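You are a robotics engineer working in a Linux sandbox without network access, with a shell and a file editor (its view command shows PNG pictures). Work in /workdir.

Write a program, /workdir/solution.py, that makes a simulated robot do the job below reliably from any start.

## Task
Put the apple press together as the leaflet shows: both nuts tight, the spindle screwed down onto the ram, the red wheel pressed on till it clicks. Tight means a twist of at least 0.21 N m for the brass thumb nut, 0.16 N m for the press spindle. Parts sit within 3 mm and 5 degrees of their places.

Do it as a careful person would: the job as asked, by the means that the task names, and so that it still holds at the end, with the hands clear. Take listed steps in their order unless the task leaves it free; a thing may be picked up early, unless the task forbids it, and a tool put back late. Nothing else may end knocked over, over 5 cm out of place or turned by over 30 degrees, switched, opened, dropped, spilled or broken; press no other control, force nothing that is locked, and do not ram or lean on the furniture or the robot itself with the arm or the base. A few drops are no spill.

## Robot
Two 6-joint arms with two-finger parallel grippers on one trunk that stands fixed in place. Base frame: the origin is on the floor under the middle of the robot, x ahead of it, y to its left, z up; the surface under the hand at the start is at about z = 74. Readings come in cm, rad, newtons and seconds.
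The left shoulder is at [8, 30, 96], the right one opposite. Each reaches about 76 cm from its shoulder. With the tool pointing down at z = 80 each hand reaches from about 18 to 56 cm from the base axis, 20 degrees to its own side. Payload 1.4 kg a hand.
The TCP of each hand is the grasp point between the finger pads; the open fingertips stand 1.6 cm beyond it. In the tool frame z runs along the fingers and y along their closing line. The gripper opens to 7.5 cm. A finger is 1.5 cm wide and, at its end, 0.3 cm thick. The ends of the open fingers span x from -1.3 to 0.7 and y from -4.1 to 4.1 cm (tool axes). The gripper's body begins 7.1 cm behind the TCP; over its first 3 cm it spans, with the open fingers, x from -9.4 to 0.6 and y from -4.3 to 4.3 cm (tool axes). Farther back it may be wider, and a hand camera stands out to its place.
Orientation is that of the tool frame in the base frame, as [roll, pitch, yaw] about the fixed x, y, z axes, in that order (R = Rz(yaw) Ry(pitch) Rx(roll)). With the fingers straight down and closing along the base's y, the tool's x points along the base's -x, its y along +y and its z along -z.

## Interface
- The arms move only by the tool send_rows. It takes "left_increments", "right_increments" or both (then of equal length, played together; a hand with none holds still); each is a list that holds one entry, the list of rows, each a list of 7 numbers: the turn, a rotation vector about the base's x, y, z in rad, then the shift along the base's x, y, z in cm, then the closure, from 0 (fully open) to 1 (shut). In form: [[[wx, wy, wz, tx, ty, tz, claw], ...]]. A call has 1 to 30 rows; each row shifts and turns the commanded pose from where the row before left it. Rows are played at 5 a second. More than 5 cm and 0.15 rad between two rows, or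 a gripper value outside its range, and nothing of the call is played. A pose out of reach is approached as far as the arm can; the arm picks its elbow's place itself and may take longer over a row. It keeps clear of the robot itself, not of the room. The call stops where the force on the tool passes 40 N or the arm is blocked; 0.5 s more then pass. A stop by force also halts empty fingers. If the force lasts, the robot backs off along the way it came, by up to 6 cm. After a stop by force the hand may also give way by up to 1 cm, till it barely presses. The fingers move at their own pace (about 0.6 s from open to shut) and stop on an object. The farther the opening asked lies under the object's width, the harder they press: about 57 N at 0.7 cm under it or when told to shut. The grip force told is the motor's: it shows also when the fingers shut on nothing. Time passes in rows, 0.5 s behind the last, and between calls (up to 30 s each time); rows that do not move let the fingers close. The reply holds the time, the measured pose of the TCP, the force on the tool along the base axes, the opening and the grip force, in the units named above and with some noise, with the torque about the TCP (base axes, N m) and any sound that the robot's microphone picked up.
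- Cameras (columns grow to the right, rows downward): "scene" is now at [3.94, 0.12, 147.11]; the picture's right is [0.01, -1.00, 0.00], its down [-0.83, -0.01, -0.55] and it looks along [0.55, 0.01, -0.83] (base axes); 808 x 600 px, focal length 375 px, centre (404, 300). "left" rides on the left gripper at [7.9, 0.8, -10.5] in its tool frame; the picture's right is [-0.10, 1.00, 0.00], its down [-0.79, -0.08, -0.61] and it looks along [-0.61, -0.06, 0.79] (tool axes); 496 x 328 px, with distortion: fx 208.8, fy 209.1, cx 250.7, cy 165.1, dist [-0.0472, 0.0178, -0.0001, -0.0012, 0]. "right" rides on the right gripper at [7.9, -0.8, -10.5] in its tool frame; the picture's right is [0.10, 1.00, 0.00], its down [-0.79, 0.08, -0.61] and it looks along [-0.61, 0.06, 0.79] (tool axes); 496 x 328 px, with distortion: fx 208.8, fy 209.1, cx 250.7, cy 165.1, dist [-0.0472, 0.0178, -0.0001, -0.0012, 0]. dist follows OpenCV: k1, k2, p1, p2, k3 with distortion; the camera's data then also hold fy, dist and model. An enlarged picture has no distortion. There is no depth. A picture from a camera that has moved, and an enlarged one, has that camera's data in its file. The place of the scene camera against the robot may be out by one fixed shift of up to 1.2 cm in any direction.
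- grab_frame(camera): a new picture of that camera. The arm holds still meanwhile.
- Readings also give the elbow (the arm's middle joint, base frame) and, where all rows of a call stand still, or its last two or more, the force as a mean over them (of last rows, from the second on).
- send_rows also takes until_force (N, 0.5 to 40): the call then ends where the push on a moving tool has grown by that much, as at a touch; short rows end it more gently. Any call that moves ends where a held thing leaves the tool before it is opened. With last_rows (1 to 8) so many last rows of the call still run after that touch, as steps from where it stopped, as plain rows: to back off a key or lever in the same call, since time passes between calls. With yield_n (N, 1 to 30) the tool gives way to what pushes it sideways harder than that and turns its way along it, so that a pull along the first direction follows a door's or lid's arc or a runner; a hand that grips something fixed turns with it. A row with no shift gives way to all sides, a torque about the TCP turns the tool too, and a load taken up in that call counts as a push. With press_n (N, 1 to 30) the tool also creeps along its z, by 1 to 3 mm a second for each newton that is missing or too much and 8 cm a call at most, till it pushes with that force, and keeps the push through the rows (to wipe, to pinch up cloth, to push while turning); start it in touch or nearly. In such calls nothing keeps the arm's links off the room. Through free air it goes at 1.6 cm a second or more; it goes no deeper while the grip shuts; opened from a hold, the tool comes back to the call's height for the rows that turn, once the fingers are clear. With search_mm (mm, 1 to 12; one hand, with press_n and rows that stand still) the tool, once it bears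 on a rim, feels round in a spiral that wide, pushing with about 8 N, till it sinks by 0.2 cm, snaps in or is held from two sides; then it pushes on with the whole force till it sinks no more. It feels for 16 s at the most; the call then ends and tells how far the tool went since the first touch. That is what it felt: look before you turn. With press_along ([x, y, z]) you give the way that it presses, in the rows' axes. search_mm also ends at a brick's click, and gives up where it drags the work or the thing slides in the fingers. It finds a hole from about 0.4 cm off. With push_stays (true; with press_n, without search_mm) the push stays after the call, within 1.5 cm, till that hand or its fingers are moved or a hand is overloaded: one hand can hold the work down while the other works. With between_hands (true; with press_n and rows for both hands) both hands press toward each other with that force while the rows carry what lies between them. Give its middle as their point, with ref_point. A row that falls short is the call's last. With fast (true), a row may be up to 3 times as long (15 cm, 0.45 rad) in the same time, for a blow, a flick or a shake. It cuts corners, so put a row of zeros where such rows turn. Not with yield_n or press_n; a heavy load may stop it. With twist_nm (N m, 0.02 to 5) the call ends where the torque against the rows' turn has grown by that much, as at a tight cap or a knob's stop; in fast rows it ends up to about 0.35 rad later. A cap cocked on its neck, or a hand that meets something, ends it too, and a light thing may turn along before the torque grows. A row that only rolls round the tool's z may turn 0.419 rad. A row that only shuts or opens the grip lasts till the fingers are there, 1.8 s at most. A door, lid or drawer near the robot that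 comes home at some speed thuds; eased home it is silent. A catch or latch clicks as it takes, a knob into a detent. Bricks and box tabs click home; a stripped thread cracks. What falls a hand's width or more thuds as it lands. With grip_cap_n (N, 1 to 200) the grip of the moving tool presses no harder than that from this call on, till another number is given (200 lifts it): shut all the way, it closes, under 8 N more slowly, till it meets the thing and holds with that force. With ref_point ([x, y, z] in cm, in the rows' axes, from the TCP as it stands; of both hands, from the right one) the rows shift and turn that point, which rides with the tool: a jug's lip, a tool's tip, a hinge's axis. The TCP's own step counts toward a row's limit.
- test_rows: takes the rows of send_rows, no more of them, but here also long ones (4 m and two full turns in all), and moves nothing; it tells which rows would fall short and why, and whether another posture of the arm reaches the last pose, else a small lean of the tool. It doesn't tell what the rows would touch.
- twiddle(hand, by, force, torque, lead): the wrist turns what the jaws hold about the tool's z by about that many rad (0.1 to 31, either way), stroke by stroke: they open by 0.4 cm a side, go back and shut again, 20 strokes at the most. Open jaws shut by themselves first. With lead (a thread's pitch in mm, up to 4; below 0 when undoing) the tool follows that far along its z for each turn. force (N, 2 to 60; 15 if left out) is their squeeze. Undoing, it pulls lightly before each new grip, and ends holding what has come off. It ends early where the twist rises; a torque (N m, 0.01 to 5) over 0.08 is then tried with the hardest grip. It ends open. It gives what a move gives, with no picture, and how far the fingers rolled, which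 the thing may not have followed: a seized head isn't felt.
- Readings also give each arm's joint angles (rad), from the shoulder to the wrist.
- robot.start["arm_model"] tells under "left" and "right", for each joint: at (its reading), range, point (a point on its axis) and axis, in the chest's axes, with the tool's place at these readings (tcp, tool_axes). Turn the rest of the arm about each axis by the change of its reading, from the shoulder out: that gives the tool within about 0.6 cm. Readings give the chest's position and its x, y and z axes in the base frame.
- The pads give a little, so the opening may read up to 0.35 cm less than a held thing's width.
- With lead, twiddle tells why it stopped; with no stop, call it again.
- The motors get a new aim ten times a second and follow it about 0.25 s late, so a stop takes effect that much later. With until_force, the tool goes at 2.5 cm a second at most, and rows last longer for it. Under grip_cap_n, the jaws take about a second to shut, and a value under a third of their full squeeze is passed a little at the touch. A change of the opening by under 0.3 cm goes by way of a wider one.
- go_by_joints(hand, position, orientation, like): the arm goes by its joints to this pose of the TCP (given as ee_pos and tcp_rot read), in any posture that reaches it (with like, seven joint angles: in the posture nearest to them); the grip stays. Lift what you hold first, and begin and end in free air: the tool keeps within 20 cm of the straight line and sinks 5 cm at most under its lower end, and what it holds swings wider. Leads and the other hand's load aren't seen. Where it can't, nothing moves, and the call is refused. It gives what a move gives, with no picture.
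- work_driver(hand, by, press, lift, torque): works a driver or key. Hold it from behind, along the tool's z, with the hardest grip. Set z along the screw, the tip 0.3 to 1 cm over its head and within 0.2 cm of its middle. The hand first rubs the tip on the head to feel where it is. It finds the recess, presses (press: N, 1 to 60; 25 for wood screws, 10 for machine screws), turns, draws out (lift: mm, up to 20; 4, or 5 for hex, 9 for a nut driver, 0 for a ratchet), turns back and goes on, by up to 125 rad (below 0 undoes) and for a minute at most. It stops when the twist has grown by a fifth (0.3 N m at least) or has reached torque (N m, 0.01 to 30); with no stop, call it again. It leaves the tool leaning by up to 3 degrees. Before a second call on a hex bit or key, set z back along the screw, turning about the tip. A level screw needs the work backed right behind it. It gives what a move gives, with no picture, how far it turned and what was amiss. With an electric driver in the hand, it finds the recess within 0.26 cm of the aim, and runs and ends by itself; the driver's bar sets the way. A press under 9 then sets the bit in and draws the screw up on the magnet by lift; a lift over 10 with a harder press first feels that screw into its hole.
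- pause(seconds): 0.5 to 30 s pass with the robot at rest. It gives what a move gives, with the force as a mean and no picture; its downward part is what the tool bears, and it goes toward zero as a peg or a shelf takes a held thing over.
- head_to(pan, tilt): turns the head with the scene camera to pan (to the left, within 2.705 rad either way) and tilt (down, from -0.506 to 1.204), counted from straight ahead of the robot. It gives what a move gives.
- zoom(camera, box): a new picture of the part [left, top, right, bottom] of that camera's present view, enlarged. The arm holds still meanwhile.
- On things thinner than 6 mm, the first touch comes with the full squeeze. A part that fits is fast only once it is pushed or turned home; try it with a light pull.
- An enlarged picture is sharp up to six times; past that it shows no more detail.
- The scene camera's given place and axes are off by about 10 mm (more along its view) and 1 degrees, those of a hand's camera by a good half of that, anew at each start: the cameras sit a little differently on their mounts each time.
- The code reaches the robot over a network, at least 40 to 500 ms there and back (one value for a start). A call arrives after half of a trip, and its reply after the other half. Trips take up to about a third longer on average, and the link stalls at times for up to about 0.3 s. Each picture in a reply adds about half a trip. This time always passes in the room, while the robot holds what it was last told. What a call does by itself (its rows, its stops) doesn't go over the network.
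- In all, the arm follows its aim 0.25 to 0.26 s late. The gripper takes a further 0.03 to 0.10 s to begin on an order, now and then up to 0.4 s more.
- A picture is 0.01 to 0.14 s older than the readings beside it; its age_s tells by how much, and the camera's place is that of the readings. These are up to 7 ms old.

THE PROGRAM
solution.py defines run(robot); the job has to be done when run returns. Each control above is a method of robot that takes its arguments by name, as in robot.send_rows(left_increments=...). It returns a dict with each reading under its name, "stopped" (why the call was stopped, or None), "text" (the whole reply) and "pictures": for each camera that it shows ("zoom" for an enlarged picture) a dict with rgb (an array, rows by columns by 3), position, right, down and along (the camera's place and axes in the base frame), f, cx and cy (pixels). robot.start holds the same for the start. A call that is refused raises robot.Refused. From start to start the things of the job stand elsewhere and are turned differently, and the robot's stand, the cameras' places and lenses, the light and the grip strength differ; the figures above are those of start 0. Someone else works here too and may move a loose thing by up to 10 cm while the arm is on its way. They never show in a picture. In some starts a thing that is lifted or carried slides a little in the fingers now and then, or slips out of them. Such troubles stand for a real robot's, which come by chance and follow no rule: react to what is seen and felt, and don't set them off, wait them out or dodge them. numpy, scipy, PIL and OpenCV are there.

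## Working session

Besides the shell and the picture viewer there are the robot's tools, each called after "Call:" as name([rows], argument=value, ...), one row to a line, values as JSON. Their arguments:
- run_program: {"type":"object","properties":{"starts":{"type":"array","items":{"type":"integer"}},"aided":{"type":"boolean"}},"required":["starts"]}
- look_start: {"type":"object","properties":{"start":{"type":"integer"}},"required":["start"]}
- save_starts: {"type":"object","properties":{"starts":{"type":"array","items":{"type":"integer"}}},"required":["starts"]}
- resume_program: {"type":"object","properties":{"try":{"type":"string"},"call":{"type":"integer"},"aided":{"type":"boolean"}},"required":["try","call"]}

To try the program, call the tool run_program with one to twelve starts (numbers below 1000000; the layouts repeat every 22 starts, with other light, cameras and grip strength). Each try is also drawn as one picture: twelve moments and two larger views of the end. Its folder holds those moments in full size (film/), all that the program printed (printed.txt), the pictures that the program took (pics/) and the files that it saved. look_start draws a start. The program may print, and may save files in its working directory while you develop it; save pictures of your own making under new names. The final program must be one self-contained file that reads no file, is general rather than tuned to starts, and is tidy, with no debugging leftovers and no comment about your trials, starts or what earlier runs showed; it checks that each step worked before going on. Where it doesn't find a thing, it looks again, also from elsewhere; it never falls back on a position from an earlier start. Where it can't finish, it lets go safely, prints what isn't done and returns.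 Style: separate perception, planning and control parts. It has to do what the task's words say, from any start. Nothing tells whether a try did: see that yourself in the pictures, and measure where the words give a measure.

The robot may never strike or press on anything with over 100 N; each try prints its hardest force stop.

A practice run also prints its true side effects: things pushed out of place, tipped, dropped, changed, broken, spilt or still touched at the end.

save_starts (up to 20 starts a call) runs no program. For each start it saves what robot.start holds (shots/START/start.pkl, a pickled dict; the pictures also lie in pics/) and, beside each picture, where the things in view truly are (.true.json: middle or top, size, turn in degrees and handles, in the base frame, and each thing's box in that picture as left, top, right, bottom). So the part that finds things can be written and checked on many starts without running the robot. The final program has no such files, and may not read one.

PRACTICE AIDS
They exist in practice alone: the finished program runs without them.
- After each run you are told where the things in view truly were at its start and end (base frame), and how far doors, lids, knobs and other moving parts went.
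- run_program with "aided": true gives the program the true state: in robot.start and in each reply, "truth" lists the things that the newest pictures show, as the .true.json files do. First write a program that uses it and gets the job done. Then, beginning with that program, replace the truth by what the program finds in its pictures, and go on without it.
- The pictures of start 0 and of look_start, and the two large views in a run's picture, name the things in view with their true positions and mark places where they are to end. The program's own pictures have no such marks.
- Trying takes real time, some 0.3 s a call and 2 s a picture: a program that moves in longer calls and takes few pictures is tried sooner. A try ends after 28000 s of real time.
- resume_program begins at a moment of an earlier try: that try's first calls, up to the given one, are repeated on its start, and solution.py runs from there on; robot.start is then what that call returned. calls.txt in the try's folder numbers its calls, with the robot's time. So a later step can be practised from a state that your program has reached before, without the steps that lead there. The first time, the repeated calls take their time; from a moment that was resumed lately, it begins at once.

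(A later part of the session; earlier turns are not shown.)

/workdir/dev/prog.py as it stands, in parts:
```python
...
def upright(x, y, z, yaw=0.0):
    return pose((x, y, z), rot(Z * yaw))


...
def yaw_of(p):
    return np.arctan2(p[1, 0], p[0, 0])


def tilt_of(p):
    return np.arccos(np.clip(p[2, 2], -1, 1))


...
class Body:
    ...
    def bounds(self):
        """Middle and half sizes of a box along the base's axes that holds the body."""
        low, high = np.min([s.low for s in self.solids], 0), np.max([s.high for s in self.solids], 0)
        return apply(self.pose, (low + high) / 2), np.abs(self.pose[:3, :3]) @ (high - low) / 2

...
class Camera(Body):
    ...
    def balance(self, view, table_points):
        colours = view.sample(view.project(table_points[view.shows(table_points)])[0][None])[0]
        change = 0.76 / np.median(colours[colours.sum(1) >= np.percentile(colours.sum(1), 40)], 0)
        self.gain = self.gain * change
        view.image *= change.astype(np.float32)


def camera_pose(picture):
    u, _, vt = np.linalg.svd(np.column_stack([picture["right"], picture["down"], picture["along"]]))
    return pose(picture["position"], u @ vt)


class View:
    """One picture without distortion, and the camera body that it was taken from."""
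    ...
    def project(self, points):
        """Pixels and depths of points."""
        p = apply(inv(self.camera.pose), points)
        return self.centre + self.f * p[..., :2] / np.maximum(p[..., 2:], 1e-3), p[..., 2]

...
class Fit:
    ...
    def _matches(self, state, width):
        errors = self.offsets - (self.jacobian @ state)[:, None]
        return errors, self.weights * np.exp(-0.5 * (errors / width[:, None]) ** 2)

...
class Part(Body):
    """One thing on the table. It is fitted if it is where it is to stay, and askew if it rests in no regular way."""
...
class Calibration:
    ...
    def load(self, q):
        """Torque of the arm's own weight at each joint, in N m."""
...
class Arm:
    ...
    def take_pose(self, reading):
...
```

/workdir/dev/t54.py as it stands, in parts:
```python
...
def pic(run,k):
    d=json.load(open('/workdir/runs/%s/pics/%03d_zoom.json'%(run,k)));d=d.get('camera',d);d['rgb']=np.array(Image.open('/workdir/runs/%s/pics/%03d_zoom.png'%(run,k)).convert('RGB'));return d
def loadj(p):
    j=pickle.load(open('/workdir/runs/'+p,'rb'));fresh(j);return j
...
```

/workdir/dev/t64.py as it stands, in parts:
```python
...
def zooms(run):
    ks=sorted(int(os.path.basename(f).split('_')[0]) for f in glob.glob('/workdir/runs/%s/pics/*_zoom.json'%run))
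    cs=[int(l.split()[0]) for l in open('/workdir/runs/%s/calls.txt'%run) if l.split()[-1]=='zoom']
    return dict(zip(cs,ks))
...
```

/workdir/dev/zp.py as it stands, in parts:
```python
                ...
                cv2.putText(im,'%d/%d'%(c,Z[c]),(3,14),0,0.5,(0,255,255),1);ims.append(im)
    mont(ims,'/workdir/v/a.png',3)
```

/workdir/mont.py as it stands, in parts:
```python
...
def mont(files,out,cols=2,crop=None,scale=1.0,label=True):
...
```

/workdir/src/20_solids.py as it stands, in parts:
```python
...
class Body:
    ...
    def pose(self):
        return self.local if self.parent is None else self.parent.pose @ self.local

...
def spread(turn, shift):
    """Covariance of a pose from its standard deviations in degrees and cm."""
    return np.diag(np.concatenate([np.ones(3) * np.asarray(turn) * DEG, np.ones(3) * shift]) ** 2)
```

Call:
run_program(starts=[0,2,5,7,9,10,12,15])

```text
start 0: the program ran to its end; ended at 256 s after 121 calls; force stops 0; side effects: none; picture: runs/049_start0/film.png
truly, at the start (base frame, cm): oak stave middle [34.3, 33.3, 79.6], turned -90.0 degrees; oak stave middle [34.3, 29.1, 79.6], turned -90.0 degrees; oak stave middle [34.3, 24.9, 79.6], turned -90.0 degrees; oak stave middle [34.3, 20.7, 79.6], turned -90.0 degrees; oak stave middle [39.5, 33.3, 79.6], turned -90.0 degrees; oak stave middle [39.5, 29.1, 79.6], turned -90.0 degrees; oak stave middle [39.5, 24.9, 79.6], turned -90.0 degrees; oak stave middle [39.5, 20.7, 79.6], turned -90.0 degrees; oak stave middle [44.7, 33.3, 79.6], turned -90.0 degrees; oak stave middle [44.7, 29.1, 79.6], turned -90.0 degrees; oak stave middle [44.7, 24.9, 79.6], turned -90.0 degrees; oak stave middle [44.7, 20.7, 79.6], turned -90.0 degrees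; black hoop middle [58.7, 24.9, 74.8], turned 89.0 degrees; flanged hoop middle [63.2, -29.2, 74.8], turned 173.0 degrees; pressing ram middle [40.4, -19.7, 78.9], turned 99.0 degrees; cross beam middle [30.8, -25.8, 75.6], turned -90.0 degrees
truly, at the end (base frame, cm): oak stave middle [34.3, 33.3, 79.6], turned -90.0 degrees; oak stave middle [34.3, 29.1, 79.6], turned -90.0 degrees; oak stave middle [34.3, 24.9, 79.6], turned -90.0 degrees; oak stave middle [34.3, 20.7, 79.6], turned -90.0 degrees; oak stave middle [39.5, 33.3, 79.6], turned -90.0 degrees; oak stave middle [39.5, 29.1, 79.6], turned -90.0 degrees; oak stave middle [39.5, 24.9, 79.6], turned -90.0 degrees; oak stave middle [39.5, 20.7, 79.6], turned -90.0 degrees; oak stave middle [44.7, 33.3, 79.6], turned -90.0 degrees; oak stave middle [44.7, 29.1, 79.6], turned -90.0 degrees; oak stave middle [44.7, 24.9, 79.6], turned -90.0 degrees; oak stave middle [44.7, 20.7, 79.6], turned -90.0 degrees; black hoop middle [58.7, 24.9, 74.8], turned 89.0 degrees; flanged hoop middle [63.2, -29.2, 74.8], turned 173.0 degrees; pressing ram middle [40.4, -19.7, 78.9], turned 99.0 degrees; cross beam middle [30.8, -25.8, 75.6], turned -90.0 degrees

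start 2: the program ran to its end; ended at 231 s after 116 calls; force stops 0; side effects: none; picture: runs/049_start2/film.png
truly, at the start (base frame, cm): oak stave middle [39.3, 18.3, 79.6], turned -90.0 degrees; oak stave middle [39.3, 14.1, 79.6], turned -90.0 degrees; oak stave middle [39.3, 9.9, 79.6], turned -90.0 degrees; oak stave middle [39.3, 5.7, 79.6], turned -90.0 degrees; oak stave middle [44.5, 18.3, 79.6], turned -90.0 degrees; oak stave middle [44.5, 14.1, 79.6], turned -90.0 degrees; oak stave middle [44.5, 9.9, 79.6], turned -90.0 degrees; oak stave middle [44.5, 5.7, 79.6], turned -90.0 degrees; oak stave middle [49.7, 18.3, 79.6], turned -90.0 degrees; oak stave middle [49.7, 14.1, 79.6], turned -90.0 degrees; oak stave middle [49.7, 9.9, 79.6], turned -90.0 degrees; oak stave middle [49.7, 5.7, 79.6], turned -90.0 degrees; black hoop middle [64.1, 26.5, 74.8], turned 79.0 degrees; flanged hoop middle [62.9, -40.4, 74.8], turned -93.0 degrees; pressing ram middle [47.4, -34.7, 78.9], turned -91.0 degrees; cross beam middle [47.9, -54.0, 75.6], turned -2.0 degrees
truly, at the end (base frame, cm): oak stave middle [39.3, 18.3, 79.6], turned -90.0 degrees; oak stave middle [39.3, 14.1, 79.6], turned -90.0 degrees; oak stave middle [39.3, 9.9, 79.6], turned -90.0 degrees; oak stave middle [39.3, 5.7, 79.6], turned -90.0 degrees; oak stave middle [44.5, 18.3, 79.6], turned -90.0 degrees; oak stave middle [44.5, 14.1, 79.6], turned -90.0 degrees; oak stave middle [44.5, 9.9, 79.6], turned -90.0 degrees; oak stave middle [44.5, 5.7, 79.6], turned -90.0 degrees; oak stave middle [49.7, 18.3, 79.6], turned -90.0 degrees; oak stave middle [49.7, 14.1, 79.6], turned -90.0 degrees; oak stave middle [49.7, 9.9, 79.6], turned -90.0 degrees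; oak stave middle [49.7, 5.7, 79.6], turned -90.0 degrees; black hoop middle [64.1, 26.5, 74.8], turned 79.0 degrees; flanged hoop middle [62.9, -40.4, 74.8], turned -93.0 degrees; pressing ram middle [47.4, -34.7, 78.9], turned -91.0 degrees; cross beam middle [47.9, -54.0, 75.6], turned -2.0 degrees

start 5: the program ran to its end; ended at 238 s after 120 calls; force stops 0; side effects: none; picture: runs/049_start5/film.png
truly, at the start (base frame, cm): oak stave middle [29.3, 23.3, 79.6], turned -90.0 degrees; oak stave middle [29.3, 19.1, 79.6], turned -90.0 degrees; oak stave middle [29.3, 14.9, 79.6], turned -90.0 degrees; oak stave middle [29.3, 10.7, 79.6], turned -90.0 degrees; oak stave middle [34.5, 23.3, 79.6], turned -90.0 degrees; oak stave middle [34.5, 19.1, 79.6], turned -90.0 degrees; oak stave middle [34.5, 14.9, 79.6], turned -90.0 degrees; oak stave middle [34.5, 10.7, 79.6], turned -90.0 degrees; oak stave middle [39.7, 23.3, 79.6], turned -90.0 degrees; oak stave middle [39.7, 19.1, 79.6], turned -90.0 degrees; oak stave middle [39.7, 14.9, 79.6], turned -90.0 degrees; oak stave middle [39.7, 10.7, 79.6], turned -90.0 degrees; black hoop middle [56.9, 15.4, 74.8], turned 42.0 degrees; flanged hoop middle [58.6, -28.5, 74.8], turned -75.0 degrees; pressing ram middle [44.9, -60.1, 78.9], turned 90.0 degrees; cross beam middle [31.1, -29.1, 75.6], turned 61.0 degrees
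truly, at the end (base frame, cm): oak stave middle [29.3, 23.3, 79.6], turned -90.0 degrees; oak stave middle [29.3, 19.1, 79.6], turned -90.0 degrees; oak stave middle [29.3, 14.9, 79.6], turned -90.0 degrees; oak stave middle [29.3, 10.7, 79.6], turned -90.0 degrees; oak stave middle [34.5, 23.3, 79.6], turned -90.0 degrees; oak stave middle [34.5, 19.1, 79.6], turned -90.0 degrees; oak stave middle [34.5, 14.9, 79.6], turned -90.0 degrees; oak stave middle [34.5, 10.7, 79.6], turned -90.0 degrees; oak stave middle [39.7, 23.3, 79.6], turned -90.0 degrees; oak stave middle [39.7, 19.1, 79.6], turned -90.0 degrees; oak stave middle [39.7, 14.9, 79.6], turned -90.0 degrees; oak stave middle [39.7, 10.7, 79.6], turned -90.0 degrees; black hoop middle [56.9, 15.4, 74.8], turned 42.0 degrees; flanged hoop middle [58.6, -28.5, 74.8], turned -75.0 degrees; pressing ram middle [44.9, -60.1, 78.9], turned 90.0 degrees; cross beam middle [31.1, -29.1, 75.6], turned 61.0 degrees

start 7: the program ran to its end; ended at 249 s after 120 calls; force stops 0; side effects: none; picture: runs/049_start7/film.png
truly, at the start (base frame, cm): oak stave middle [34.3, 33.3, 79.6], turned -90.0 degrees; oak stave middle [34.3, 29.1, 79.6], turned -90.0 degrees; oak stave middle [34.3, 24.9, 79.6], turned -90.0 degrees; oak stave middle [34.3, 20.7, 79.6], turned -90.0 degrees; oak stave middle [39.5, 33.3, 79.6], turned -90.0 degrees; oak stave middle [39.5, 29.1, 79.6], turned -90.0 degrees; oak stave middle [39.5, 24.9, 79.6], turned -90.0 degrees; oak stave middle [39.5, 20.7, 79.6], turned -90.0 degrees; oak stave middle [44.7, 33.3, 79.6], turned -90.0 degrees; oak stave middle [44.7, 29.1, 79.6], turned -90.0 degrees; oak stave middle [44.7, 24.9, 79.6], turned -90.0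 degrees; oak stave middle [44.7, 20.7, 79.6], turned -90.0 degrees; black hoop middle [66.8, 29.8, 74.8], turned -12.0 degrees; flanged hoop middle [49.1, -22.5, 74.8], turned 168.0 degrees; pressing ram middle [38.1, 1.8, 78.9], turned 63.0 degrees; cross beam middle [34.8, -26.6, 75.6], turned -88.0 degrees
truly, at the end (base frame, cm): oak stave middle [34.3, 33.3, 79.6], turned -90.0 degrees; oak stave middle [34.3, 29.1, 79.6], turned -90.0 degrees; oak stave middle [34.3, 24.9, 79.6], turned -90.0 degrees; oak stave middle [34.3, 20.7, 79.6], turned -90.0 degrees; oak stave middle [39.5, 33.3, 79.6], turned -90.0 degrees; oak stave middle [39.5, 29.1, 79.6], turned -90.0 degrees; oak stave middle [39.5, 24.9, 79.6], turned -90.0 degrees; oak stave middle [39.5, 20.7, 79.6], turned -90.0 degrees; oak stave middle [44.7, 33.3, 79.6], turned -90.0 degrees; oak stave middle [44.7, 29.1, 79.6], turned -90.0 degrees; oak stave middle [44.7, 24.9, 79.6], turned -90.0 degrees; oak stave middle [44.7, 20.7, 79.6], turned -90.0 degrees; black hoop middle [66.8, 29.8, 74.8], turned -12.0 degrees; flanged hoop middle [49.1, -22.5, 74.8], turned 168.0 degrees; pressing ram middle [38.1, 1.8, 78.9], turned 63.0 degrees; cross beam middle [34.8, -26.6, 75.6], turned -88.0 degrees

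start 9: the program ran to its end; ended at 273 s after 120 calls; force stops 0; side effects: none; picture: runs/049_start9/film.png
truly, at the start (base frame, cm): oak stave middle [34.3, 38.3, 79.6], turned -90.0 degrees; oak stave middle [34.3, 34.1, 79.6], turned -90.0 degrees; oak stave middle [34.3, 29.9, 79.6], turned -90.0 degrees; oak stave middle [34.3, 25.7, 79.6], turned -90.0 degrees; oak stave middle [39.5, 38.3, 79.6], turned -90.0 degrees; oak stave middle [39.5, 34.1, 79.6], turned -90.0 degrees; oak stave middle [39.5, 29.9, 79.6], turned -90.0 degrees; oak stave middle [39.5, 25.7, 79.6], turned -90.0 degrees; oak stave middle [44.7, 38.3, 79.6], turned -90.0 degrees; oak stave middle [44.7, 34.1, 79.6], turned -90.0 degrees; oak stave middle [44.7, 29.9, 79.6], turned -90.0 degrees; oak stave middle [44.7, 25.7, 79.6], turned -90.0 degrees; black hoop middle [64.6, 39.6, 74.8], turned -6.0 degrees; flanged hoop middle [56.3, -20.5, 74.8], turned 175.0 degrees; pressing ram middle [34.2, 2.4, 78.9], turned 2.0 degrees; cross beam middle [33.4, -23.1, 75.6], turned -89.0 degrees
truly, at the end (base frame, cm): oak stave middle [34.3, 38.3, 79.6], turned -90.0 degrees; oak stave middle [34.3, 34.1, 79.6], turned -90.0 degrees; oak stave middle [34.3, 29.9, 79.6], turned -90.0 degrees; oak stave middle [34.3, 25.7, 79.6], turned -90.0 degrees; oak stave middle [39.5, 38.3, 79.6], turned -90.0 degrees; oak stave middle [39.5, 34.1, 79.6], turned -90.0 degrees; oak stave middle [39.5, 29.9, 79.6], turned -90.0 degrees; oak stave middle [39.5, 25.7, 79.6], turned -90.0 degrees; oak stave middle [44.7, 38.3, 79.6], turned -90.0 degrees; oak stave middle [44.7, 34.1, 79.6], turned -90.0 degrees; oak stave middle [44.7, 29.9, 79.6], turned -90.0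 degrees; oak stave middle [44.7, 25.7, 79.6], turned -90.0 degrees; black hoop middle [64.6, 39.6, 74.8], turned -6.0 degrees; flanged hoop middle [56.3, -20.5, 74.8], turned 175.0 degrees; pressing ram middle [34.2, 2.4, 78.9], turned 2.0 degrees; cross beam middle [33.4, -23.1, 75.6], turned -89.0 degrees

start 10: the program ran to its end; ended at 235 s after 116 calls; force stops 0; side effects: none; picture: runs/049_start10/film.png
truly, at the start (base frame, cm): oak stave middle [34.3, 28.3, 79.6], turned -90.0 degrees; oak stave middle [34.3, 24.1, 79.6], turned -90.0 degrees; oak stave middle [34.3, 19.9, 79.6], turned -90.0 degrees; oak stave middle [34.3, 15.7, 79.6], turned -90.0 degrees; oak stave middle [39.5, 28.3, 79.6], turned -90.0 degrees; oak stave middle [39.5, 24.1, 79.6], turned -90.0 degrees; oak stave middle [39.5, 19.9, 79.6], turned -90.0 degrees; oak stave middle [39.5, 15.7, 79.6], turned -90.0 degrees; oak stave middle [44.7, 28.3, 79.6], turned -90.0 degrees; oak stave middle [44.7, 24.1, 79.6], turned -90.0 degrees; oak stave middle [44.7, 19.9, 79.6], turned -90.0 degrees; oak stave middle [44.7, 15.7, 79.6], turned -90.0 degrees; black hoop middle [66.3, 20.6, 74.8], turned 174.0 degrees; flanged hoop middle [62.3, -27.1, 74.8], turned -123.0 degrees; pressing ram middle [38.5, 3.5, 78.9], turned 178.0 degrees; cross beam middle [33.5, -32.6, 75.6], turned -85.0 degrees
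truly, at the end (base frame, cm): oak stave middle [34.3, 28.3, 79.6], turned -90.0 degrees; oak stave middle [34.3, 24.1, 79.6], turned -90.0 degrees; oak stave middle [34.3, 19.9, 79.6], turned -90.0 degrees; oak stave middle [34.3, 15.7, 79.6], turned -90.0 degrees; oak stave middle [39.5, 28.3, 79.6], turned -90.0 degrees; oak stave middle [39.5, 24.1, 79.6], turned -90.0 degrees; oak stave middle [39.5, 19.9, 79.6], turned -90.0 degrees; oak stave middle [39.5, 15.7, 79.6], turned -90.0 degrees; oak stave middle [44.7, 28.3, 79.6], turned -90.0 degrees; oak stave middle [44.7, 24.1, 79.6], turned -90.0 degrees; oak stave middle [44.7, 19.9, 79.6], turned -90.0 degrees; oak stave middle [44.7, 15.7, 79.6], turned -90.0 degrees; black hoop middle [66.3, 20.6, 74.8], turned 174.0 degrees; flanged hoop middle [62.3, -27.1, 74.8], turned -123.0 degrees; pressing ram middle [38.5, 3.5, 78.9], turned 178.0 degrees; cross beam middle [33.5, -32.6, 75.6], turned -85.0 degrees

start 12: the program ran to its end; ended at 237 s after 118 calls; force stops 0; side effects: none; picture: runs/049_start12/film.png
truly, at the start (base frame, cm): oak stave middle [34.3, 33.3, 79.6], turned -90.0 degrees; oak stave middle [34.3, 29.1, 79.6], turned -90.0 degrees; oak stave middle [34.3, 24.9, 79.6], turned -90.0 degrees; oak stave middle [34.3, 20.7, 79.6], turned -90.0 degrees; oak stave middle [39.5, 33.3, 79.6], turned -90.0 degrees; oak stave middle [39.5, 29.1, 79.6], turned -90.0 degrees; oak stave middle [39.5, 24.9, 79.6], turned -90.0 degrees; oak stave middle [39.5, 20.7, 79.6], turned -90.0 degrees; oak stave middle [44.7, 33.3, 79.6], turned -90.0 degrees; oak stave middle [44.7, 29.1, 79.6], turned -90.0 degrees; oak stave middle [44.7, 24.9, 79.6], turned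 -90.0 degrees; oak stave middle [44.7, 20.7, 79.6], turned -90.0 degrees; black hoop middle [36.8, 4.9, 74.8], turned -42.0 degrees; flanged hoop middle [60.1, -26.0, 74.8], turned -173.0 degrees; pressing ram middle [43.5, -21.0, 78.9], turned -90.0 degrees; cross beam middle [33.1, -30.5, 75.6], turned -80.0 degrees
truly, at the end (base frame, cm): oak stave middle [34.3, 33.3, 79.6], turned -90.0 degrees; oak stave middle [34.3, 29.1, 79.6], turned -90.0 degrees; oak stave middle [34.3, 24.9, 79.6], turned -90.0 degrees; oak stave middle [34.3, 20.7, 79.6], turned -90.0 degrees; oak stave middle [39.5, 33.3, 79.6], turned -90.0 degrees; oak stave middle [39.5, 29.1, 79.6], turned -90.0 degrees; oak stave middle [39.5, 24.9, 79.6], turned -90.0 degrees; oak stave middle [39.5, 20.7, 79.6], turned -90.0 degrees; oak stave middle [44.7, 33.3, 79.6], turned -90.0 degrees; oak stave middle [44.7, 29.1, 79.6], turned -90.0 degrees; oak stave middle [44.7, 24.9, 79.6], turned -90.0 degrees; oak stave middle [44.7, 20.7, 79.6], turned -90.0 degrees; black hoop middle [36.8, 4.9, 74.8], turned -42.0 degrees; flanged hoop middle [60.1, -26.0, 74.8], turned -173.0 degrees; pressing ram middle [43.5, -21.0, 78.9], turned -90.0 degrees; cross beam middle [34.1, -23.9, 75.6], turned -80.0 degrees

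start 15: the program ran to its end; ended at 195 s after 112 calls; force stops 0; side effects: none; picture: runs/049_start15/film.png
truly, at the start (base frame, cm): oak stave middle [39.3, 33.3, 79.6], turned -90.0 degrees; oak stave middle [39.3, 29.1, 79.6], turned -90.0 degrees; oak stave middle [39.3, 24.9, 79.6], turned -90.0 degrees; oak stave middle [39.3, 20.7, 79.6], turned -90.0 degrees; oak stave middle [44.5, 33.3, 79.6], turned -90.0 degrees; oak stave middle [44.5, 29.1, 79.6], turned -90.0 degrees; oak stave middle [44.5, 24.9, 79.6], turned -90.0 degrees; oak stave middle [44.5, 20.7, 79.6], turned -90.0 degrees; oak stave middle [49.7, 33.3, 79.6], turned -90.0 degrees; oak stave middle [49.7, 29.1, 79.6], turned -90.0 degrees; oak stave middle [49.7, 24.9, 79.6], turned -90.0 degrees; oak stave middle [49.7, 20.7, 79.6], turned -90.0 degrees; black hoop middle [75.6, 35.1, 74.8], turned -163.0 degrees; flanged hoop middle [66.2, -25.1, 74.8], turned -99.0 degrees; pressing ram middle [42.2, -21.8, 78.9], turned -94.0 degrees; cross beam middle [41.0, -0.3, 75.6], turned 64.0 degrees
truly, at the end (base frame, cm): oak stave middle [39.3, 33.3, 79.6], turned -90.0 degrees; oak stave middle [39.3, 29.1, 79.6], turned -90.0 degrees; oak stave middle [39.3, 24.9, 79.6], turned -90.0 degrees; oak stave middle [39.3, 20.7, 79.6], turned -90.0 degrees; oak stave middle [44.5, 33.3, 79.6], turned -90.0 degrees; oak stave middle [44.5, 29.1, 79.6], turned -90.0 degrees; oak stave middle [44.5, 24.9, 79.6], turned -90.0 degrees; oak stave middle [44.5, 20.7, 79.6], turned -90.0 degrees; oak stave middle [49.7, 33.3, 79.6], turned -90.0 degrees; oak stave middle [49.7, 29.1, 79.6], turned -90.0 degrees; oak stave middle [49.7, 24.9, 79.6], turned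 -90.0 degrees; oak stave middle [49.7, 20.7, 79.6], turned -90.0 degrees; black hoop middle [75.6, 35.1, 74.8], turned -163.0 degrees; flanged hoop middle [66.2, -25.1, 74.8], turned -99.0 degrees; pressing ram middle [42.2, -21.8, 78.9], turned -94.0 degrees; cross beam middle [41.0, -0.3, 75.6], turned 64.0 degrees
```

```bash
cd /workdir; for d in runs/049_*; do echo $d; grep -h "DROP\|FOUND\|SETBACK\|Trace\|search\|no grasp\|awkw" $d/log.txt | sed 's/array//g; s/np.float32//' | cut -c1-120 | paste -sd'|' ; done
cd dev; cat > t71.py <<'EOF'
from e30 import *
import glob
ims=[]
for f in sorted(glob.glob('/workdir/runs/049_*/ex_*_0.pkl')):
    j,arm,p,views=pickle.load(open(f,'rb'));row=[]
    for v in views:
        c=v.project(p.bounds()[0])[0];r=v.f*(3 if p.kind=='nut' else 7)/v.project(p.bounds()[0])[1]
        im=(255*np.clip(v.image[...,::-1]/max(np.percentile(v.image,90)/.85,1),0,1)**.8).astype('uint8')
        M=np.array([[80/r,0,80-c[0]*80/r],[0,80/r,80-c[1]*80/r]]);row.append(cv2.warpAffine(im,M,(160,160),flags=cv2.INTER_AREA))
    im=np.hstack(row);cv2.putText(im,'%s %s t%.0f'%(f.split('start')[1].split('/')[0],f[-7],tilt_of(p.pose)/DEG),(3,12),0,.45,(0,0,255),1);ims.append(im)
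mont(ims,'/workdir/v/a.png',4)
EOF
python3 t71.py
```

```text
runs/049_start0
DROP nut [ 49.2 -19.3  79.6] tilt 0.6112792965439975|  search nut (([ 49.2, -19.1,  74. ]), 0, (1.921984), False)|FOUND [('nut', ([ 49.2, -19.1,  74. ]), 0, 0)] call 60 t 149|DROP nut [ 31.7 -48.1  78.4] tilt 44.741396446721325|  search nut (([ 33.3, -43.8,  74. ]), 0, (1.9775), False)|FOUND [('nut', ([ 33.3, -43.8,  74. ]), 0, 0)] call 88 t 195|DROP spindle [63.  -6.5 79.9] tilt 1.056616022118266|  search spindle (([63. , -6.5, 74. ]), 0, (1.7756386), False)|FOUND [('spindle', ([63. , -6.5, 74. ]), 0, 26)] call 115 t 242
runs/049_start10
DROP nut [ 39.9 -59.9  77.6] tilt 84.80735131700062|  search nut (([ 41.1, -56.4,  74. ]), 0, (1.962547), False)|FOUND [('nut', ([ 41.1, -56.4,  74. ]), 0, 0)] call 60 t 147|DROP nut [ 51.7 -47.5  77.9] tilt 0.3034482659640102|  search nut (([ 51.7, -47.4,  74. ]), 0, (1.9655647), False)|FOUND [('nut', ([ 51.7, -47.4,  74. ]), 0, 0)] call 85 t 180|DROP spindle [ 42.8 -25.3  78. ] tilt 0.6685008589440726|  search spindle (([ 42.4, -25.3,  74. ]), 0, (1.9583485), False)|FOUND [('spindle', ([ 42.4, -25.3,  74. ]), 0, 37)] call 110 t 223
runs/049_start12
DROP nut [ 47.7 -53.3  78.6] tilt 0.18335291342688964|  search nut (([ 47.6, -53.4,  74. ]), 0, (1.8766148), False)|FOUND [('nut', ([ 47.6, -53.4,  74. ]), 0, 0)] call 60 t 138|DROP nut [ 36.  -52.   78.2] tilt 44.88745853311811|  search nut (([ 32.2, -47.8,  74. ]), 0, (1.9928232), False)|FOUND [('nut', ([ 32.2, -47.8,  74. ]), 0, 0)] call 87 t 180|DROP spindle [ 39.6 -11.9  78.8] tilt 0.9749949867946879|  search beam (([ 33.4, -24.2,  74. ]), 0, (1.9780736), False)|  search spindle (([ 39.6, -11.9,  74. ]), 0, (1.657088), False)|FOUND [('spindle', ([ 39.6, -11.9,  74. ]), 0, 9)] call 112 t 221
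runs/049_start15
DROP nut [ 54.7 -50.8  79.6] tilt 0.37319452759779714|  search nut (([ 54.7, -50.7,  74. ]), 0, (1.9252659), False)|FOUND [('nut', ([ 54.7, -50.7,  74. ]), 0, 0)] call 57 t 117|DROP nut [ 44.2 -48.2  78.1] tilt 44.39968520362395|  search nut (([ 44.6, -47.8,  74. ]), 0, (1.9275382), False)|FOUND [('nut', ([ 44.6, -47.8,  74. ]), 0, 0)] call 83 t 155|DROP spindle [ 52.6 -29.6  78.6] tilt 1.1660621517379364|  search spindle (([ 52.6, -29.5,  74. ]), 0, (1.9714723), False)|FOUND [('spindle', ([ 52.6, -29.5,  74. ]), 0, -18)] call 106 t 184
runs/049_start2
DROP nut [ 36.1 -12.   79.7] tilt 70.08120692740513|  search nut (([ 35.8, -11.5,  74. ]), 0, (1.9609287), False)|FOUND [('nut', ([ 35.8, -11.5,  74. ]), 0, 0)] call 61 t 136|DROP nut [ 42.8 -64.   78.1] tilt 0.5147271483114129|  search nut (([ 42.9, -64. ,  74. ]), 0, (1.8705254), False)|FOUND [('nut', ([ 42.9, -64. ,  74. ]), 0, 0)] call 87 t 178|DROP spindle [ 37.6 -25.4  78. ] tilt 0.344044989448349|  search spindle (([ 37.6, -25.1,  74. ]), 0, (1.9721434), False)|FOUND [('spindle', ([ 37.6, -25.1,  74. ]), 0, 13)] call 110 t 217
runs/049_start5
DROP nut [ 31.4 -64.1  78.1] tilt 0.5958800439546951|  search nut (([ 31.3, -64.2,  74. ]), 0, (1.932044), False)|FOUND [('nut', ([ 31.3, -64.2,  74. ]), 0, 0)] call 59 t 142|DROP nut [ 31.6 -51.8  78.2] tilt 0.960123469095768|  search nut (([ 31.6, -51.8,  74. ]), 0, (1.9143528), False)|FOUND [('nut', ([ 31.6, -51.8,  74. ]), 0, 0)] call 90 t 192|DROP spindle [ 46.1 -34.3  78.2] tilt 0.26732908951442336|  search spindle (([ 46. , -34.2,  74. ]), 0, (1.9416146), False)|FOUND [('spindle', ([ 46. , -34.2,  74. ]), 0, 23)] call 114 t 226
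runs/049_start7
DROP nut [ 32.  -60.   77.5] tilt 84.84759238833938|  search nut (([ 33. , -55.6,  74. ]), 0, (1.9625958), False)|FOUND [('nut', ([ 33. , -55.6,  74. ]), 0, 0)] call 63 t 155|DROP nut [ 56.1 -40.1  78.4] tilt 84.9366113403325|  search nut (([ 55.7, -36. ,  74. ]), 0, (1.9208647), False)|FOUND [('nut', ([ 55.7, -36. ,  74. ]), 0, 0)] call 91 t 202|DROP spindle [ 49.  -49.6  77.7] tilt 0.5765076399590162|  search spindle (([ 48.9, -49.6,  74. ]), 0, (1.9358974), False)|FOUND [('spindle', ([ 48.9, -49.6,  74. ]), 0, 37)] call 114 t 236
runs/049_start9
DROP nut [ 54.5 -31.9  80.6] tilt 0.3356466366538512|  search nut (([ 54.7, -31.9,  74. ]), 0, (1.906307), False)|FOUND [('nut', ([ 54.7, -31.9,  74. ]), 0, 0)] call 58 t 139|DROP nut [35.9 55.9 77. ] tilt 44.24407807153218|  search nut (([35.8, 55.7, 74. ]), 0, (1.9723629), False)|FOUND [('nut', ([35.8, 55.7, 74. ]), 0, 0)] call 87 t 203|DROP spindle [ 40.5 -28.4  79.1] tilt 0.2805041213842638|  search spindle (([ 40.5, -28.4,  74. ]), 0, (1.5896293), False)|FOUND [('spindle', ([ 40.5, -28.4,  74. ]), 0, 2)] call 114 t 256
```

View /workdir/v/a.png

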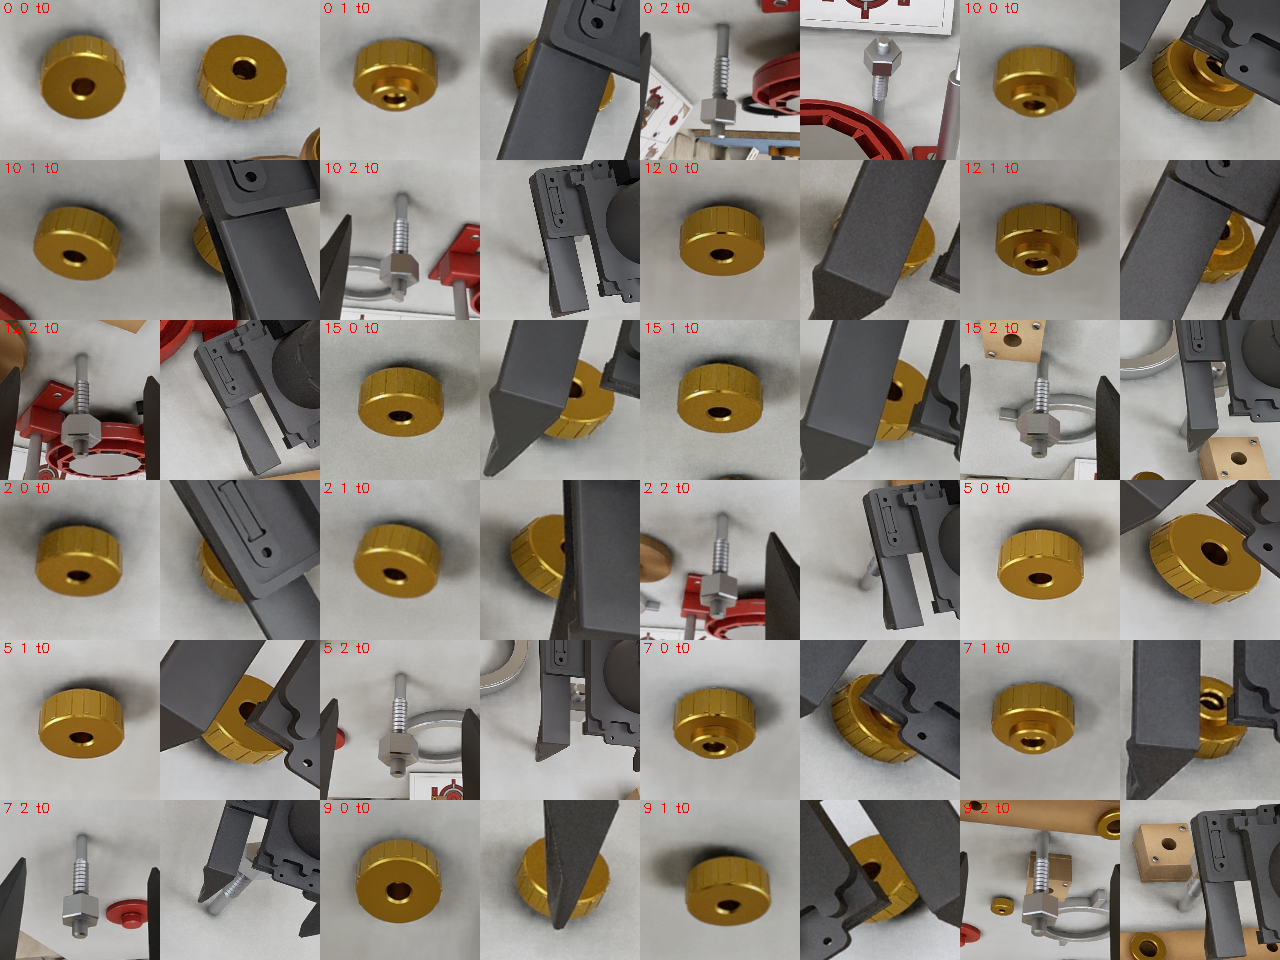

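```bash
cd /workdir/dev; sed -n 60,112p ../src/20_solids.py; cat > t72.py <<'EOF'
from e30 import *
import glob
from t64 import zooms,pic,loadj
def hyps(p):
    c=p.bounds()[0]
    for k,rest in enumerate([np.eye(4)]+FALLEN[p.kind]):
        for yaw in (np.arange(0,360,30) if abs(rest[2,2])<.99 else [0]):
            yield k,upright(c[0],c[1],TABLE_TOP,yaw*DEG)@rest
def judge(j,p,v):
    out={}
    bodies=[b for b in j.sight.bodies() if b is not p]
    for k,w in hyps(p):
        t=Part(p.kind,w);t.cov=spread((1,1,12),(.5,.5,.1))
        f=Fit([v],[t],bodies+[t],[t],passes=2)
        if not f.expected[t]: continue
        m=f._matches(f.state,1.0*f.noise)[1].max(1)
        s=(np.sum(m>.12)-2*np.sum(m<=.12),np.sum(np.log((m+.03)/.2)),f.support[t],f.expected[t])
        if k not in out or s[1]>out[k][1]: out[k]=s+(round(yaw_of(t.pose)/DEG),)
    return out
def show(tag,o): print(tag,' | '.join('%d: %4d %5.0f %.2f/%3d'%(k,*s[:4]) for k,s in o.items()),'->',max(o,key=lambda k:o[k][0],default=None),max(o,key=lambda k:o[k][1],default=None),flush=True)
UP={'0 1','10 0','12 1','7 0','7 1'}
if __name__=='__main__':
  j=loadj('048_start8/s24.pkl');j0=loadj('048_start8/s23.pkl');Zs=zooms('048_start8')
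  p=Part('nut',upright(56.3,-35.7,74));arm=j.rig.right
  for c in (932,935):
    d=pic('048_start8',Zs[c]);arm.take_pose(camera_pose(d)@inv(arm.mount));arm.take=None
    for s,f in zip((-1,1),arm.fingers): f.local=pose(Y*s*2.3)
    t=time.time();show('tilt hand',judge(j,p,View(d,arm.camera)));print(time.time()-t)
    show('tilt head',judge(j,p,View(pic('048_start8',Zs[c+1]),j.sight.head)))
  for f in sorted(glob.glob('/workdir/runs/049_*/ex_[01]_*.pkl')):
    j,arm,p,views=pickle.load(open(f,'rb'));tag='%s %s'%(f.split('start')[1].split('/')[0],f[-7])
    show('%5s %d hand'%(tag,3*(tag in UP)),judge(j,p,views[0]))
    if f[-5]=='1': show('%5s %d head'%(tag,3*(tag in UP)),judge(j,p,views[1]))
EOF
python3 t72.py
```

```text
class Tube(Solid):
    """A cylinder along z, with or without a bore."""

    def __init__(self, material, radius, bottom, top, bore=0.0, at=None):
        super().__init__(material, (-radius, -radius, bottom), (radius, radius, top), at)
        self.radius, self.bore, self.bottom, self.top = radius, bore, bottom, top
        self.reach = np.hypot(radius, (top - bottom) / 2)

    def distance(self, points):
        p = apply(self.from_body, points)
        r = np.hypot(p[..., 0], p[..., 1])
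        side = np.maximum(r - self.radius, self.bore - r) if self.bore else r - self.radius
        ends = np.maximum(p[..., 2] - self.top, self.bottom - p[..., 2])
        return np.where((side > 0) & (ends > 0), np.hypot(side, ends), np.maximum(side, ends))

    def hit(self, eye, rays):
        eye, rays = apply(self.from_body, eye), rays @ self.at[:3, :3]
        above = eye[2] > self.top
        t = ((self.top if above else self.bottom) - eye[2]) / np.where(rays[:, 2] == 0, 1e-9, rays[:, 2])
        r = np.linalg.norm(eye[:2] + t[:, None] * rays[:, :2], axis=1)
        best = np.where((t > 0) & (r < self.radius) & (r >= self.bore), t, np.inf)
        normals = np.tile(Z if above else -Z, (len(rays), 1))
        a, b = np.maximum(np.sum(rays[:, :2] ** 2, 1), 1e-12), rays[:, :2] @ eye[:2]
        for radius, sign in ((self.radius, 1), (self.bore, -1))[:2 if self.bore else 1]:
            square = b ** 2 - a * (eye[:2] @ eye[:2] - radius ** 2)
            t = (-b - sign * np.sqrt(np.maximum(square, 0))) / a
            p = eye + t[:, None] * rays
            nearer = (square > 0) & (t > 0) & (t < best) & (p[:, 2] > self.bottom) & (p[:, 2] < self.top)
            best[nearer] = t[nearer]
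            normals[nearer] = sign * p[nearer] * (1, 1, 0) / radius
        return best, normals @ self.at[:3, :3].T

    def edges(self, eye, spacing):
        eye = apply(self.from_body, eye)
        points, tangents = [], []
        for radius in (self.radius, self.bore)[:2 if self.bore else 1]:
            ring = circle(1, max(8, int(2 * np.pi * radius / spacing)))
            for height in (self.bottom, self.top):
                points.append(radius * ring + height * Z)
                tangents.append(np.cross(Z, ring))
        count = int((self.top - self.bottom) / spacing + 0.3)
        away = np.hypot(eye[0], eye[1])
        for sign in (-1, 1) if away > self.radius and count else ():
            angle = np.arctan2(eye[1], eye[0]) + sign * np.arccos(self.radius / away)
            heights = self.bottom + (np.arange(count) + 0.5) / count * (self.top - self.bottom)
            points.append(self.radius * heading(angle) + np.outer(heights, Z))
            tangents.append(np.tile(Z, (count, 1)))
        points = apply(self.at, np.vstack(points))
        return points, np.vstack(tangents) @ self.at[:3, :3].T, np.zeros_like(points)


tilt hand 0:   36    51 0.90/ 84 | 1:   69   106 1.00/ 81 | 2:  -65   -45 0.68/106 | 3:  -47   -14 0.80/106 -> 1 1
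0.8554017543792725
tilt head 0:   28    40 0.95/ 43 | 1:   32    46 0.95/ 44 | 2:   14    20 0.91/ 35 | 3:   11    22 0.80/ 59 -> 1 1
tilt hand 0:   -4     9 0.91/ 77 | 1:   76   103 1.00/ 79 | 2:  -20    -7 0.73/ 82 | 3:  -42   -28 0.77/105 -> 1 1
0.9093008041381836
tilt head 0:   17    25 0.97/ 35 | 1:   32    35 0.97/ 38 | 2:   16    18 0.89/ 28 | 3:    2     7 0.75/ 53 -> 1 1
  0 0 0 hand 0:  101   133 1.00/110 | 1:   61    64 1.00/ 67 | 2:  -39   -24 0.70/126 | 3:   39    52 0.83/132 -> 0 0
  0 0 0 hand 0:   94   118 1.00/118 | 1:   47    49 1.00/ 62 | 2:  -23   -19 0.72/127 | 3:   23    40 0.84/134 -> 0 0
  0 0 0 head 0:   74    98 1.00/ 89 | 1:   37    57 0.88/ 85 | 2:  -31   -13 0.72/ 89 | 3:   39    48 0.84/111 -> 0 0
  0 1 3 hand 0:  101   108 0.99/131 | 1:  -89   -71 0.50/100 | 2:  -49   -47 0.60/104 | 3:  125   159 0.99/152 -> 3 3
  0 1 3 hand 0:   72    83 0.98/126 | 1:  -66   -70 0.52/ 99 | 2:  -56   -40 0.63/109 | 3:  121   145 1.00/151 -> 3 3
  0 1 3 head 2:   -5    -3 0.75/  4 -> 2 2
 10 0 3 hand 0:   74    83 0.97/122 | 1: -105   -93 0.45/102 | 2:  -71   -51 0.58/100 | 3:  110   134 0.97/143 -> 3 3
 10 0 3 hand 0:   83   110 0.98/104 | 1:   41    49 1.00/ 62 | 2:  -45   -41 0.72/120 | 3:   96   126 0.99/126 -> 3 3
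 10 0 3 head 0:   70    92 1.00/ 73 | 1:   20    33 0.93/ 68 | 2:   55    69 0.96/ 70 | 3:   74   102 0.99/ 95 -> 3 3
 10 1 0 hand 0:   69    97 0.87/126 | 1:  -67   -41 0.69/ 86 | 2:  -53   -48 0.66/115 | 3:  -23   -16 0.70/142 -> 0 0
 10 1 0 hand 0:   80   107 0.97/113 | 1:   53    54 0.97/ 65 | 2:  -60   -46 0.58/132 | 3:    1    27 0.82/136 -> 0 0
 10 1 0 head 0:   55    76 0.99/ 76 | 1:   19    26 0.88/ 85 | 2:   52    42 0.94/ 70 | 3:   22    41 0.84/ 97 -> 0 0
 12 0 0 hand 0:   58    99 0.83/133 | 1:  -59   -43 0.59/ 94 | 2:  -65   -50 0.65/118 | 3:  -11    -0 0.71/151 -> 0 0
 12 0 0 hand 0:   92   121 0.99/104 | 1:   54    57 1.00/ 60 | 2:  -33   -18 0.71/117 | 3:   20    45 0.84/128 -> 0 0
 12 0 0 head 0:   57    75 1.00/ 72 | 1:   -2    15 0.88/ 85 | 2:   57    67 0.96/ 69 | 3:   25    42 0.85/ 97 -> 0 0
 12 1 3 hand 0:   54    62 0.96/126 | 1:  -77   -74 0.39/ 76 | 2:  -57   -44 0.62/102 | 3:   99   134 0.97/147 -> 3 3
 12 1 3 hand 0:   77    88 0.97/125 | 1:  -92   -72 0.57/121 | 2:  -51   -37 0.62/114 | 3:  104   145 0.99/146 -> 3 3
 12 1 3 head 0:   80   112 1.00/ 95 | 1:   46    69 0.93/ 88 | 2:  -34    -8 0.88/ 89 | 3:   94   114 1.00/115 -> 3 3
 15 0 0 hand 0:   86   108 0.90/134 | 1:  -41   -29 0.66/100 | 2:  -63   -39 0.58/105 | 3:    5    11 0.76/152 -> 0 0
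 15 0 0 hand 0:  107   136 0.98/119 | 1:   43    46 1.00/ 61 | 2:  -28    -7 0.73/128 | 3:    3    50 0.84/135 -> 0 0
 15 0 0 head 0:   39    52 1.00/ 51 | 1:    1    14 0.97/ 58 | 2:   43    52 0.98/ 52 | 3:   18    30 0.84/ 75 -> 2 2
 15 1 0 hand 0:   62   101 0.85/128 | 1:  -45   -40 0.65/102 | 2:  -69   -41 0.52/ 99 | 3:  -24    -9 0.73/153 -> 0 0
 15 1 0 hand 0:  100   135 1.00/106 | 1:   42    58 0.90/ 90 | 2:  -23   -12 0.77/118 | 3:   42    72 0.85/126 -> 0 0
 15 1 0 head 0:   52    70 1.00/ 61 | 1:   39    51 1.00/ 63 | 2:   28    36 0.98/ 55 | 3:   15    35 0.85/ 75 -> 0 0
  2 0 0 hand 0:   17    57 0.80/128 | 1:  -40   -29 0.67/ 95 | 2:  -77   -64 0.50/112 | 3:  -63   -46 0.67/144 -> 0 0
  2 0 0 hand 0:   27    72 0.79/126 | 1:  -47   -36 0.63/ 97 | 2:  -71   -62 0.64/115 | 3:  -52   -34 0.68/140 -> 0 0
  2 0 0 head  -> None None
  2 1 0 hand 0:  105   122 0.96/135 | 1:  -56   -40 0.68/ 94 | 2:  -63   -46 0.65/117 | 3:   18    34 0.81/159 -> 0 0
  2 1 0 hand 0:   56    46 0.96/107 | 1:   28    25 0.90/ 67 | 2:  -83   -59 0.62/121 | 3:  -11   -10 0.80/127 -> 0 0
  2 1 0 head 0:   48    53 1.00/ 57 | 1:   -6    12 0.95/ 63 | 2:   52    53 1.00/ 61 | 3:   20    32 0.83/ 86 -> 2 0
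  5 0 0 hand 0:  111   122 0.98/126 | 1:  -39   -29 0.68/ 99 | 2:  -86   -51 0.58/109 | 3:   14     6 0.81/140 -> 0 0
  5 0 0 hand 0:   97   128 1.00/106 | 1:   51    60 0.89/ 87 | 2:   -8    -2 0.75/118 | 3:   28    46 0.83/127 -> 0 0
  5 0 0 head 0:   59    78 1.00/ 68 | 1:    9    16 0.90/ 72 | 2:   55    63 0.98/ 64 | 3:   18    42 0.83/ 90 -> 0 0
  5 1 0 hand 0:   92   112 0.94/128 | 1:  -50   -36 0.65/100 | 2:  -65   -50 0.61/106 | 3:  -17    -3 0.79/142 -> 0 0
  5 1 0 hand 0:   81   107 0.93/123 | 1:  -38   -23 0.68/ 97 | 2:  -37   -33 0.68/116 | 3:  -33     4 0.74/144 -> 0 0
  5 1 0 head 0:   11    16 0.85/ 26 | 1:   13    14 0.85/ 34 | 2:   14    18 0.80/ 41 | 3:    8    14 0.85/ 26 -> 2 2
  7 0 3 hand 0:   95   109 0.98/119 | 1:  -77   -62 0.45/ 67 | 2:  -48   -33 0.62/ 99 | 3:  113   151 0.98/143 -> 3 3
  7 0 3 hand 0:   87   114 0.97/120 | 1:  -91   -78 0.52/116 | 2:  -50   -26 0.65/100 | 3:  102   142 0.99/141 -> 3 3
  7 0 3 head 0:   18    29 0.93/ 27 | 1:   17    23 0.91/ 35 | 2:   25    36 0.91/ 34 | 3:   21    33 0.87/ 39 -> 2 2
  7 1 3 hand 0:  111   129 0.98/138 | 1:  -96   -80 0.49/108 | 2:  -43   -34 0.62/116 | 3:  142   189 0.99/160 -> 3 3
  7 1 3 hand 0:  104   132 0.99/113 | 1:   50    58 1.00/ 68 | 2:  -67   -50 0.71/128 | 3:  106   144 0.97/130 -> 3 3
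  7 1 3 head 0:   53    74 1.00/ 59 | 1:   49    60 1.00/ 61 | 2:   49    53 1.00/ 52 | 3:   52    82 1.00/ 76 -> 0 3
  9 0 0 hand 0:  108   149 1.00/123 | 1:   44    56 0.92/ 95 | 2:  -34   -20 0.74/125 | 3:   38    62 0.85/137 -> 0 0
  9 0 0 hand 0:   39    85 0.81/135 | 1:  -32   -17 0.74/ 94 | 2:  -65   -43 0.68/127 | 3:  -15     4 0.70/159 -> 0 0
  9 0 0 head 0:   85   105 1.00/ 85 | 1:   36    54 0.89/ 84 | 2:    2    20 0.94/ 80 | 3:   48    67 0.87/105 -> 0 0
  9 1 0 hand 0:   27    61 0.76/123 | 1:  -66   -43 0.68/102 | 2:  -66   -52 0.63/114 | 3:  -71   -66 0.63/142 -> 0 0
  9 1 0 hand 0:   80   113 0.99/104 | 1:   58    62 1.00/ 64 | 2:  -26   -22 0.69/118 | 3:   -3    17 0.81/129 -> 0 0
  9 1 0 head 0:   61    72 0.99/ 79 | 1:   34    32 0.93/ 82 | 2:   14    31 0.93/ 71 | 3:   10    30 0.84/100 -> 0 0
```

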